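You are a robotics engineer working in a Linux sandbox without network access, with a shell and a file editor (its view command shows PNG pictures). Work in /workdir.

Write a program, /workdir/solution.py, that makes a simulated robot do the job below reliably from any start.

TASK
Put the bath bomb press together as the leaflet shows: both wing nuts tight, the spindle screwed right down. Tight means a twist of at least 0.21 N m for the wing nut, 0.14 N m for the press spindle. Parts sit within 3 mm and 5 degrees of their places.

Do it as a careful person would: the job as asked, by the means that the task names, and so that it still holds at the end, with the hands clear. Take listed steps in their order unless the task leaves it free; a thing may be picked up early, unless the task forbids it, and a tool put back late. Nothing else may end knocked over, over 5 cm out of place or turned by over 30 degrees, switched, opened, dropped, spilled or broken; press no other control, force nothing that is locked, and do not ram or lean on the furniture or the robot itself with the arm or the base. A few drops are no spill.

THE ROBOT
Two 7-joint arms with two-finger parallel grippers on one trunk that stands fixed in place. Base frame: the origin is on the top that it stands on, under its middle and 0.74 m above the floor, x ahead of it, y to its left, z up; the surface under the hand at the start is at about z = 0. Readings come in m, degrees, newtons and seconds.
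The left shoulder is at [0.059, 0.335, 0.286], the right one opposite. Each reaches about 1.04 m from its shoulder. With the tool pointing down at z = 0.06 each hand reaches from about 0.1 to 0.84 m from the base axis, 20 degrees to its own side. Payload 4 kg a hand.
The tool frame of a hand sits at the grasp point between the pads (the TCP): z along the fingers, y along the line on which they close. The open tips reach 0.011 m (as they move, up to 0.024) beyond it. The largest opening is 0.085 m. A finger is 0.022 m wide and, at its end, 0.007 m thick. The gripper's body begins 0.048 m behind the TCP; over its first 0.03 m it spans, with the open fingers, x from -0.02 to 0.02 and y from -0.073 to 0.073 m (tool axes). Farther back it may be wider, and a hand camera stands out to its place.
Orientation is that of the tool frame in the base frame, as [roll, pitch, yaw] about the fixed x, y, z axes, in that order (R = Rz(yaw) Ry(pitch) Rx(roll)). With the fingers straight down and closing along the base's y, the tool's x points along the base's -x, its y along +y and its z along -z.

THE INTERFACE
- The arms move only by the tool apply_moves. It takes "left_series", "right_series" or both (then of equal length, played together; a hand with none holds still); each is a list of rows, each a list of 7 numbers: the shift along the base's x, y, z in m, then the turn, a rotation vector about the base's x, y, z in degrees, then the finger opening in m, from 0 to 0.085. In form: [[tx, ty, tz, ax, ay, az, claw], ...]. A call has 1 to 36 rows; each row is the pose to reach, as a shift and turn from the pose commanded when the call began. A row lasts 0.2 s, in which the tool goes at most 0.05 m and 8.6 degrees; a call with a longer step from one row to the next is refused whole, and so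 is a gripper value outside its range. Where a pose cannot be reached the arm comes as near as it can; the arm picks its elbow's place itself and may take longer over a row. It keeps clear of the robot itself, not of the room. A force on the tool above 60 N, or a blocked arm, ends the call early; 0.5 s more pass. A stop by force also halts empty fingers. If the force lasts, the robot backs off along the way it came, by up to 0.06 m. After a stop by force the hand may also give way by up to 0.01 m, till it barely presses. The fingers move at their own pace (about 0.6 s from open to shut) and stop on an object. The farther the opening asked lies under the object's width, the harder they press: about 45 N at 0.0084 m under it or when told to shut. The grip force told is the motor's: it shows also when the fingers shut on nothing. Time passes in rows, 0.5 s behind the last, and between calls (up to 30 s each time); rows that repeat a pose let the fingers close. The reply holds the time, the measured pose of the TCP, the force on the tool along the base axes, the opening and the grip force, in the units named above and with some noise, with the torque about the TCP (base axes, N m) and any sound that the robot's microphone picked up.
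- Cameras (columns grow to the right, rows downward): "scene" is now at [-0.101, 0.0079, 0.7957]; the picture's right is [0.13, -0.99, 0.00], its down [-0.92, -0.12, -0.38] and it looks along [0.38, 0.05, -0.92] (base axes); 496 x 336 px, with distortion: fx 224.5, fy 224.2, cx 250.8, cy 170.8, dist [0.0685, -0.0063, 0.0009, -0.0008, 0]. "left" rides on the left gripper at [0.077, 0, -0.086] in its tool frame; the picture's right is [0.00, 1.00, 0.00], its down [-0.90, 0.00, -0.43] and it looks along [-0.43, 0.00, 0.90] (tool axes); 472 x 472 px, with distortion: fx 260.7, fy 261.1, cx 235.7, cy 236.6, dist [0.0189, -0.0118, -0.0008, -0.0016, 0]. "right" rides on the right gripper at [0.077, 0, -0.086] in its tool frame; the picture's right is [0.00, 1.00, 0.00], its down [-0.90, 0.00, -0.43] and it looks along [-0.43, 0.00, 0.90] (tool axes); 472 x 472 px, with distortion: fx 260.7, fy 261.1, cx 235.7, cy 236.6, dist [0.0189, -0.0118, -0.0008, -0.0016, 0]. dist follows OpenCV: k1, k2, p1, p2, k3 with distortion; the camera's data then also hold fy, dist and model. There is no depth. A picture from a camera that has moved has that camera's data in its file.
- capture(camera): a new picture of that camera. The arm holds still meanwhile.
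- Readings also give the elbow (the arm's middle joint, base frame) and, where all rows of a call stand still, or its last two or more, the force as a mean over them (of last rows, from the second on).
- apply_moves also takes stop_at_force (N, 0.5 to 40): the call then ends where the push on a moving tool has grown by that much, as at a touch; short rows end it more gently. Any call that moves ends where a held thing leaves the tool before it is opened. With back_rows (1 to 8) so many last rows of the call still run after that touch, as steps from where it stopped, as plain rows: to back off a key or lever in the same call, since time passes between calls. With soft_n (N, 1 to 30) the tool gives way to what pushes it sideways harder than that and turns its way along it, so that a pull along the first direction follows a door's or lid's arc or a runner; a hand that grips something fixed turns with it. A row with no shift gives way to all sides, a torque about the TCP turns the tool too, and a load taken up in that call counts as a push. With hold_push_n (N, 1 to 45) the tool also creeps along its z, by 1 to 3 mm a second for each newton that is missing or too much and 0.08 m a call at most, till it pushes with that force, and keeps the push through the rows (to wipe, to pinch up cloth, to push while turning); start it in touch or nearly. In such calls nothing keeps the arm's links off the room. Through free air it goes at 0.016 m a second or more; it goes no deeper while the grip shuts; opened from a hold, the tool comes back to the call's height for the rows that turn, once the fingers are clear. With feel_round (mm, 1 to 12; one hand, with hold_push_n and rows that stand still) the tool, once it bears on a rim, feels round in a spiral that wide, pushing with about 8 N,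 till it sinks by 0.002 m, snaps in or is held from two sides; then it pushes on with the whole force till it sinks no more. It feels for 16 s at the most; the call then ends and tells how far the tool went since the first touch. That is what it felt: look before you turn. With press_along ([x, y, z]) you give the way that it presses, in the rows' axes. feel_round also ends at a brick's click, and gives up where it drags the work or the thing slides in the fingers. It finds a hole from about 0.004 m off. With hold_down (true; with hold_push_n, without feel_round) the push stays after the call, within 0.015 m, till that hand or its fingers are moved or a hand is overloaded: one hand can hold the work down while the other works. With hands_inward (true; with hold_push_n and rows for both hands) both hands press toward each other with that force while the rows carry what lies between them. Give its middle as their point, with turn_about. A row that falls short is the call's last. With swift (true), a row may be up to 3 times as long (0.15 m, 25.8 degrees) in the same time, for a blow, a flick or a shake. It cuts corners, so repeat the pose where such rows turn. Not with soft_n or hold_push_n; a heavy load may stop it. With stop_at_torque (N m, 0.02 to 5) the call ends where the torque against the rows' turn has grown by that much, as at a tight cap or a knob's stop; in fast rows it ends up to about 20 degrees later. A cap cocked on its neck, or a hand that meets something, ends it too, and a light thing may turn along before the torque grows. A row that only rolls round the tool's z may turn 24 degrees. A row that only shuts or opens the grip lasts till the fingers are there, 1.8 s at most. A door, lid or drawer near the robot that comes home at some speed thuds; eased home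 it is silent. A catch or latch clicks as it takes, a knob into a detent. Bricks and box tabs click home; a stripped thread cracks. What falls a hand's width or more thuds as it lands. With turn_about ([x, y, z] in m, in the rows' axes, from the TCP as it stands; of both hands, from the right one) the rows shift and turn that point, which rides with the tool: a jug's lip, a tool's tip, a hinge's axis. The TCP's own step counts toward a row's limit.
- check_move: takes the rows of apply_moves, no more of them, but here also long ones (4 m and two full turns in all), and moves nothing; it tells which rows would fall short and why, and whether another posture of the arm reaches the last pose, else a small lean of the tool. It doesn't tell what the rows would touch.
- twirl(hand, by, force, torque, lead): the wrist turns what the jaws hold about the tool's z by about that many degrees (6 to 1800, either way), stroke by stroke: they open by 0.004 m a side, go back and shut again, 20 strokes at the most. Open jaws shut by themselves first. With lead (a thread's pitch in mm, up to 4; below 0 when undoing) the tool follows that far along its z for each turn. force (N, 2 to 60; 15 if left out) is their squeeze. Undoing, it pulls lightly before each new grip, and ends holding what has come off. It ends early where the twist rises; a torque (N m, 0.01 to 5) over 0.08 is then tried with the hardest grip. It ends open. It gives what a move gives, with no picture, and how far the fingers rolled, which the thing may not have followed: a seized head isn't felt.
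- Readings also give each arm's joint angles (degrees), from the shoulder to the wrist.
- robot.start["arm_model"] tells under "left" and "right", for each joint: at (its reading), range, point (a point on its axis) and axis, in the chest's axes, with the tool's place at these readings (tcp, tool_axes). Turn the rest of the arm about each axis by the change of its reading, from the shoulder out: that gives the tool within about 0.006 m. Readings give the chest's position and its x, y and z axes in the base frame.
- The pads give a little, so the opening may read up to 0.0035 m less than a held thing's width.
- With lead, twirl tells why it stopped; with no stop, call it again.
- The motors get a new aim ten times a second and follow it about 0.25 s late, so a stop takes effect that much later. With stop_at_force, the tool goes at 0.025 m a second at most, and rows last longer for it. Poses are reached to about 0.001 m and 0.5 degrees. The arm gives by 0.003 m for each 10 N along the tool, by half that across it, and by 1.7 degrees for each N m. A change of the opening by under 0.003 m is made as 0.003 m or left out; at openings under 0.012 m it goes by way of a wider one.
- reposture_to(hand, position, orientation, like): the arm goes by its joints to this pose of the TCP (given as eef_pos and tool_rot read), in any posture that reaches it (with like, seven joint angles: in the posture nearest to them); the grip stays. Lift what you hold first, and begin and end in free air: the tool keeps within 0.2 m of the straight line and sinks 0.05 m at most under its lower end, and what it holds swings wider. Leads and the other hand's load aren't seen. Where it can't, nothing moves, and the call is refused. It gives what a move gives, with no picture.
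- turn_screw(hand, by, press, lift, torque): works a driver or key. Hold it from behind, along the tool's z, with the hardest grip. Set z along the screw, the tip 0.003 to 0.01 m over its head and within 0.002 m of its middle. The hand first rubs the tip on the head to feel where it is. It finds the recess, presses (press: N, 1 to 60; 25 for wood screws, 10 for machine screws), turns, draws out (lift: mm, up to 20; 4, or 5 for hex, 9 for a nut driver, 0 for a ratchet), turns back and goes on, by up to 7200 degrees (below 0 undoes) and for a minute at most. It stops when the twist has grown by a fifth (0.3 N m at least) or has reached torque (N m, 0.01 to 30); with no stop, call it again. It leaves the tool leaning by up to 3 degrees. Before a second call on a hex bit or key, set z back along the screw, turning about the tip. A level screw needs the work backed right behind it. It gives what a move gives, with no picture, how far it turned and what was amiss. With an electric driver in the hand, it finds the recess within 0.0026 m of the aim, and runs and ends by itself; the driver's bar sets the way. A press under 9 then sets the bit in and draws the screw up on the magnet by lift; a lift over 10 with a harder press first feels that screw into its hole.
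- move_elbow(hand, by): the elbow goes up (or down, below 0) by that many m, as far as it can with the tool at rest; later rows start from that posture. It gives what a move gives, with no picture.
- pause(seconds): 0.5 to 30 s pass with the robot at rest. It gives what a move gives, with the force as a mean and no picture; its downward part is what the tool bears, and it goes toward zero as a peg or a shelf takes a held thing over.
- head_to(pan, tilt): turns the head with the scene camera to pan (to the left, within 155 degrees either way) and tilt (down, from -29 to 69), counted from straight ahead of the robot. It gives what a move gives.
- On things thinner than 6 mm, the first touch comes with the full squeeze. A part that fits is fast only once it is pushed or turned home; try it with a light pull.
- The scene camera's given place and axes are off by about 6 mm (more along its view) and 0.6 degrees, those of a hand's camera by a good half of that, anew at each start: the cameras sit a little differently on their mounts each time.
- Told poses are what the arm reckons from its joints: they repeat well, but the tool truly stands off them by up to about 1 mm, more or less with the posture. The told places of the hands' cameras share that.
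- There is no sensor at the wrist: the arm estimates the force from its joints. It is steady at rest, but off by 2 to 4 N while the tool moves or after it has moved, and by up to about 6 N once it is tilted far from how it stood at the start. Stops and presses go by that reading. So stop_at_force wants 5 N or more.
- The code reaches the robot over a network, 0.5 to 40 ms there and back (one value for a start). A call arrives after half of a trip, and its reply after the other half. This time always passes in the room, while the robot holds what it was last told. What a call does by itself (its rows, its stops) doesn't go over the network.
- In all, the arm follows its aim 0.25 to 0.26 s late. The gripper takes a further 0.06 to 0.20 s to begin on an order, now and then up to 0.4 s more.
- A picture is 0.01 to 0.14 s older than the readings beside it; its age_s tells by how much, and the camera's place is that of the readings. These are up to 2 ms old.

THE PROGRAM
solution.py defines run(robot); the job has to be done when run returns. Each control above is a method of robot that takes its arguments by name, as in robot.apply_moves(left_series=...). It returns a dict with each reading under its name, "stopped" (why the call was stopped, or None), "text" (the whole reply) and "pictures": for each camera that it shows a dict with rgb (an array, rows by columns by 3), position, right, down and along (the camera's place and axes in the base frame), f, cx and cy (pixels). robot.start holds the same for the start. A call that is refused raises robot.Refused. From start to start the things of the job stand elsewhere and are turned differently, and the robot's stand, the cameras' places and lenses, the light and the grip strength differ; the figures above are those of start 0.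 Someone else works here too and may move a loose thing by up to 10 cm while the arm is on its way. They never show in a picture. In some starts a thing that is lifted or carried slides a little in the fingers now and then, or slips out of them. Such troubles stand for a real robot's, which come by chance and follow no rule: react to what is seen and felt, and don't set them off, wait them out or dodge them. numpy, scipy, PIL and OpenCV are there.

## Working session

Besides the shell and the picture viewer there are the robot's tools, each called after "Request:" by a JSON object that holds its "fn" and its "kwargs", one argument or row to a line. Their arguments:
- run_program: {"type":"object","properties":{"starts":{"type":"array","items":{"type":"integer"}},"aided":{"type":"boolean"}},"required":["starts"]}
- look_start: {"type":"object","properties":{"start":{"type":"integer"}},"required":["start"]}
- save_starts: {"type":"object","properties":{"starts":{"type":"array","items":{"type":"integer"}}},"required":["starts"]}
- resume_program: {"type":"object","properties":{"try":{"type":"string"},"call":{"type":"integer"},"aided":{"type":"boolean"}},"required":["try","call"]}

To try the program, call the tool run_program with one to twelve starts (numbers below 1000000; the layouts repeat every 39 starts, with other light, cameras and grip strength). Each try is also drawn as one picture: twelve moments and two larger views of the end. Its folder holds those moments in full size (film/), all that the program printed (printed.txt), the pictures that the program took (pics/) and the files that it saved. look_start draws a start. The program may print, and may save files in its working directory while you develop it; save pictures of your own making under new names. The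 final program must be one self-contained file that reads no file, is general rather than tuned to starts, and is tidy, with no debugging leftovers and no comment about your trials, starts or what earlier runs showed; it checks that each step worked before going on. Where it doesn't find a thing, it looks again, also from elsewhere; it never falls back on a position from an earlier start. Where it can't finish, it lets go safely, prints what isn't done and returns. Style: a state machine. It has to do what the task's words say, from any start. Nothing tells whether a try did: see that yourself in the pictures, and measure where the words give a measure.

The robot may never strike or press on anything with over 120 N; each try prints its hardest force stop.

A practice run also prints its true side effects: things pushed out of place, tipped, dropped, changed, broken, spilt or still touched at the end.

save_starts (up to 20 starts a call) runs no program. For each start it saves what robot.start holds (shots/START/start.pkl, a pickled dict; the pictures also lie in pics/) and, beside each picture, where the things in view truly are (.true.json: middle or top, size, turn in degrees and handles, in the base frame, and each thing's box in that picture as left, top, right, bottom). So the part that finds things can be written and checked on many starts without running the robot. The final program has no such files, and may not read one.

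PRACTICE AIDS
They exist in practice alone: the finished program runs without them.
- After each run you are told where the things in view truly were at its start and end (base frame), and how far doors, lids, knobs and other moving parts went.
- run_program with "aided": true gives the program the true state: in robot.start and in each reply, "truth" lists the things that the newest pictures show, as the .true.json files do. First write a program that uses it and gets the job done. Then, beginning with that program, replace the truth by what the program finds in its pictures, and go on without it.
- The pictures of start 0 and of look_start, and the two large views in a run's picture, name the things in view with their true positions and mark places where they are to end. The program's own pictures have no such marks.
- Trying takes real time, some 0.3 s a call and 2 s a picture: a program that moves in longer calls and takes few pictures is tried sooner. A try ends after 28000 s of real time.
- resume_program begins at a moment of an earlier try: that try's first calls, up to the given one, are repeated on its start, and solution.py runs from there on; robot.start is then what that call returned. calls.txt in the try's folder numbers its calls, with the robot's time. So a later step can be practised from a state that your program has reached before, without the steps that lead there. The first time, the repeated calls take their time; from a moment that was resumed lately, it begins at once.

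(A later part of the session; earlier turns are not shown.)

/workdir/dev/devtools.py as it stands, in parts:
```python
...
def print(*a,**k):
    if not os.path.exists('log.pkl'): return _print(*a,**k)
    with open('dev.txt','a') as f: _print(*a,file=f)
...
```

View /tmp/m6.jpg

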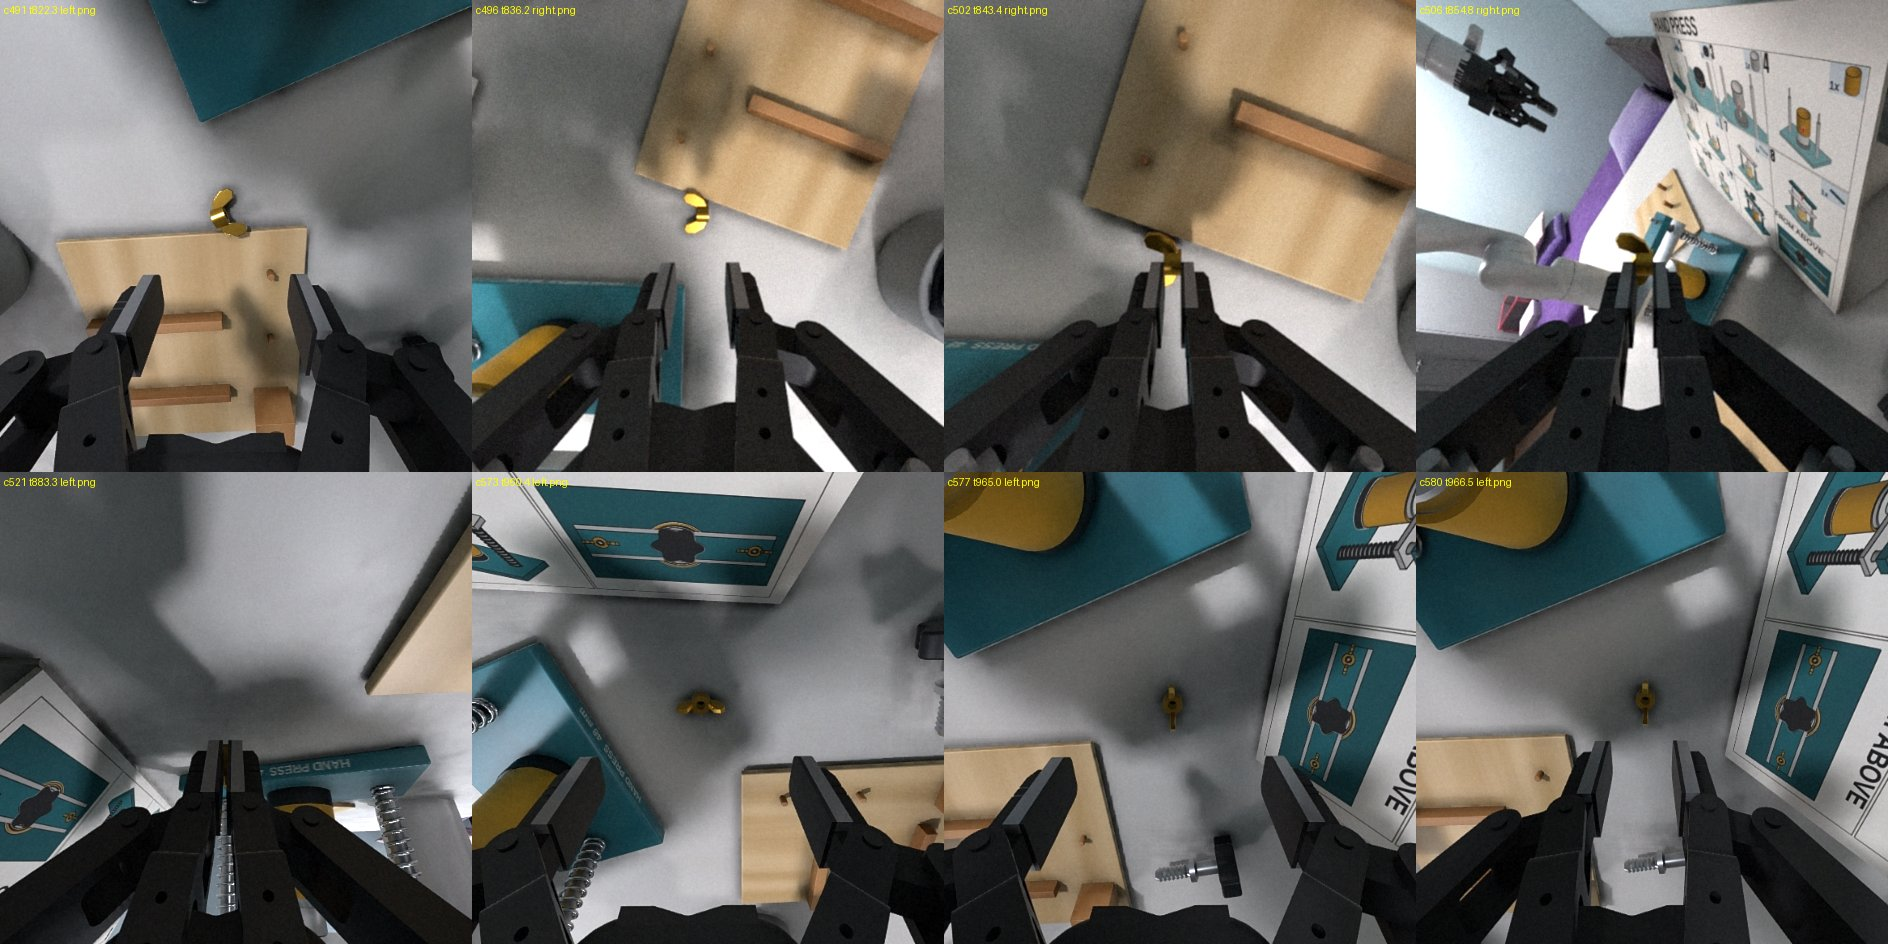

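```bash
cd /workdir && python3 - <<'E'
import math
# true end places (mm) as told by run 035: base x,y,turn ; centre parts ; post parts
R={128:((200,91,-168),[(201,91),(200,91),(201,92),(201,90),(201,92),(201,92)],[(269,105),(131,76),(132,76),(269,106)]),
129:((257,179,-159),[(257,179),(257,178),(258,178),(258,178),(258,178),(258,178)],[(323,203),(192,153),(322,204),(192,153)]),
130:((193,157,-24),[(193,156),(194,156),(194,156),(193,157),(194,157),(194,157)],[(258,128),(129,184),(129,185),(258,129)]),
131:((214,129,31),[(214,128),(214,129),(214,129),(214,129),(214,129)],[(154,93),(154,93),(274,165)]),
132:((271,20,-84),[(271,21),(271,20),(271,20),(271,21),(271,20),(271,20)],[(263,89),(279,-49),(263,90),(278,-49)]),
133:((270,-17,-39),[(270,-17),(270,-17),(271,-17),(270,-16),(270,-17),(270,-17)],[(216,27),(325,-61),(216,27),(325,-61)]),
134:((240,194,84),[(239,194),(240,194),(242,193),(239,194),(239,194),(239,194)],[(247,263),(233,124),(232,124),(247,263)]),
135:((216,138,-105),[(216,137),(216,137),(216,137),(217,138),(216,137),(216,137)],[(234,205),(198,70),(234,205),(198,70)]),
136:((310,-27,-40),[(309,-27),(309,-27),(309,-26),(309,-27),(309,-26),(309,-26)],[(256,19),(363,-71),(363,-72),(256,18)]),
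137:((208,8,-25),[(208,8),(208,8),(209,8),(207,8),(208,9),(208,9)],[(271,-22),(144,37),(271,-21),(144,37)]),
138:((374,-31,6),[(375,-31),(373,-30),(374,-31),(373,-31),(374,-31),(374,-31)],[(444,-25),(304,-39),(444,-24),(305,-39)]),
139:((228,122,-94),[(228,122),(229,121),(228,121),(229,121),(229,122),(229,122)],[(223,53),(233,192),(223,52),(233,192)])}
for s,((x,y,t),c,p) in R.items():
    ux,uy=70*math.cos(math.radians(t)),70*math.sin(math.radians(t))
    a=max(math.hypot(u-x,v-y) for u,v in c)
    b=max(min(math.hypot(u-x-k*ux,v-y-k*uy) for k in(1,-1)) for u,v in p)
    print(s,round(a,1),round(b,1))
E
```

```text
128 1.4 0.8
129 1.4 1.3
130 1.4 1.5
131 1.0 0.1
132 1.0 0.9
133 1.0 0.6
134 2.2 0.8
135 1.0 0.6
136 1.4 1.2
137 1.0 0.8
138 1.4 1.4
139 1.4 0.8
```

```bash
cd /workdir && cmp solution.py runs/035_start139/solution.py && echo "same file as was run"; grep -n "^import\|^from" solution.py; grep -n "print(" solution.py; grep -n -i "#.*\(trial\|debug\|todo\|earlier run\|start [0-9]\|practice\)" solution.py; grep -c "open(\|truth" solution.py; sed -n 1,22p solution.py
```

```text
same file as was run
3:import contextlib
4:import copy
5:import functools
6:import heapq
7:import itertools
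8:import math
9:import typing
11:import cv2
12:import numpy as np
13:from scipy.spatial.transform import Rotation
2428:            print(f"Not done ({self.trouble}):", ", ".join(name for name, _ in STEPS[self.step:]))
0
"""Assembles the bath bomb press."""

import contextlib
import copy
import functools
import heapq
import itertools
import math
import typing

import cv2
import numpy as np
from scipy.spatial.transform import Rotation


# ---------------------------------------------------------------- geometry
# Lengths are in mm, angles in degrees; a pose is a 4 x 4 matrix.

X, Y, Z = np.eye(3)


def unit(v):
```

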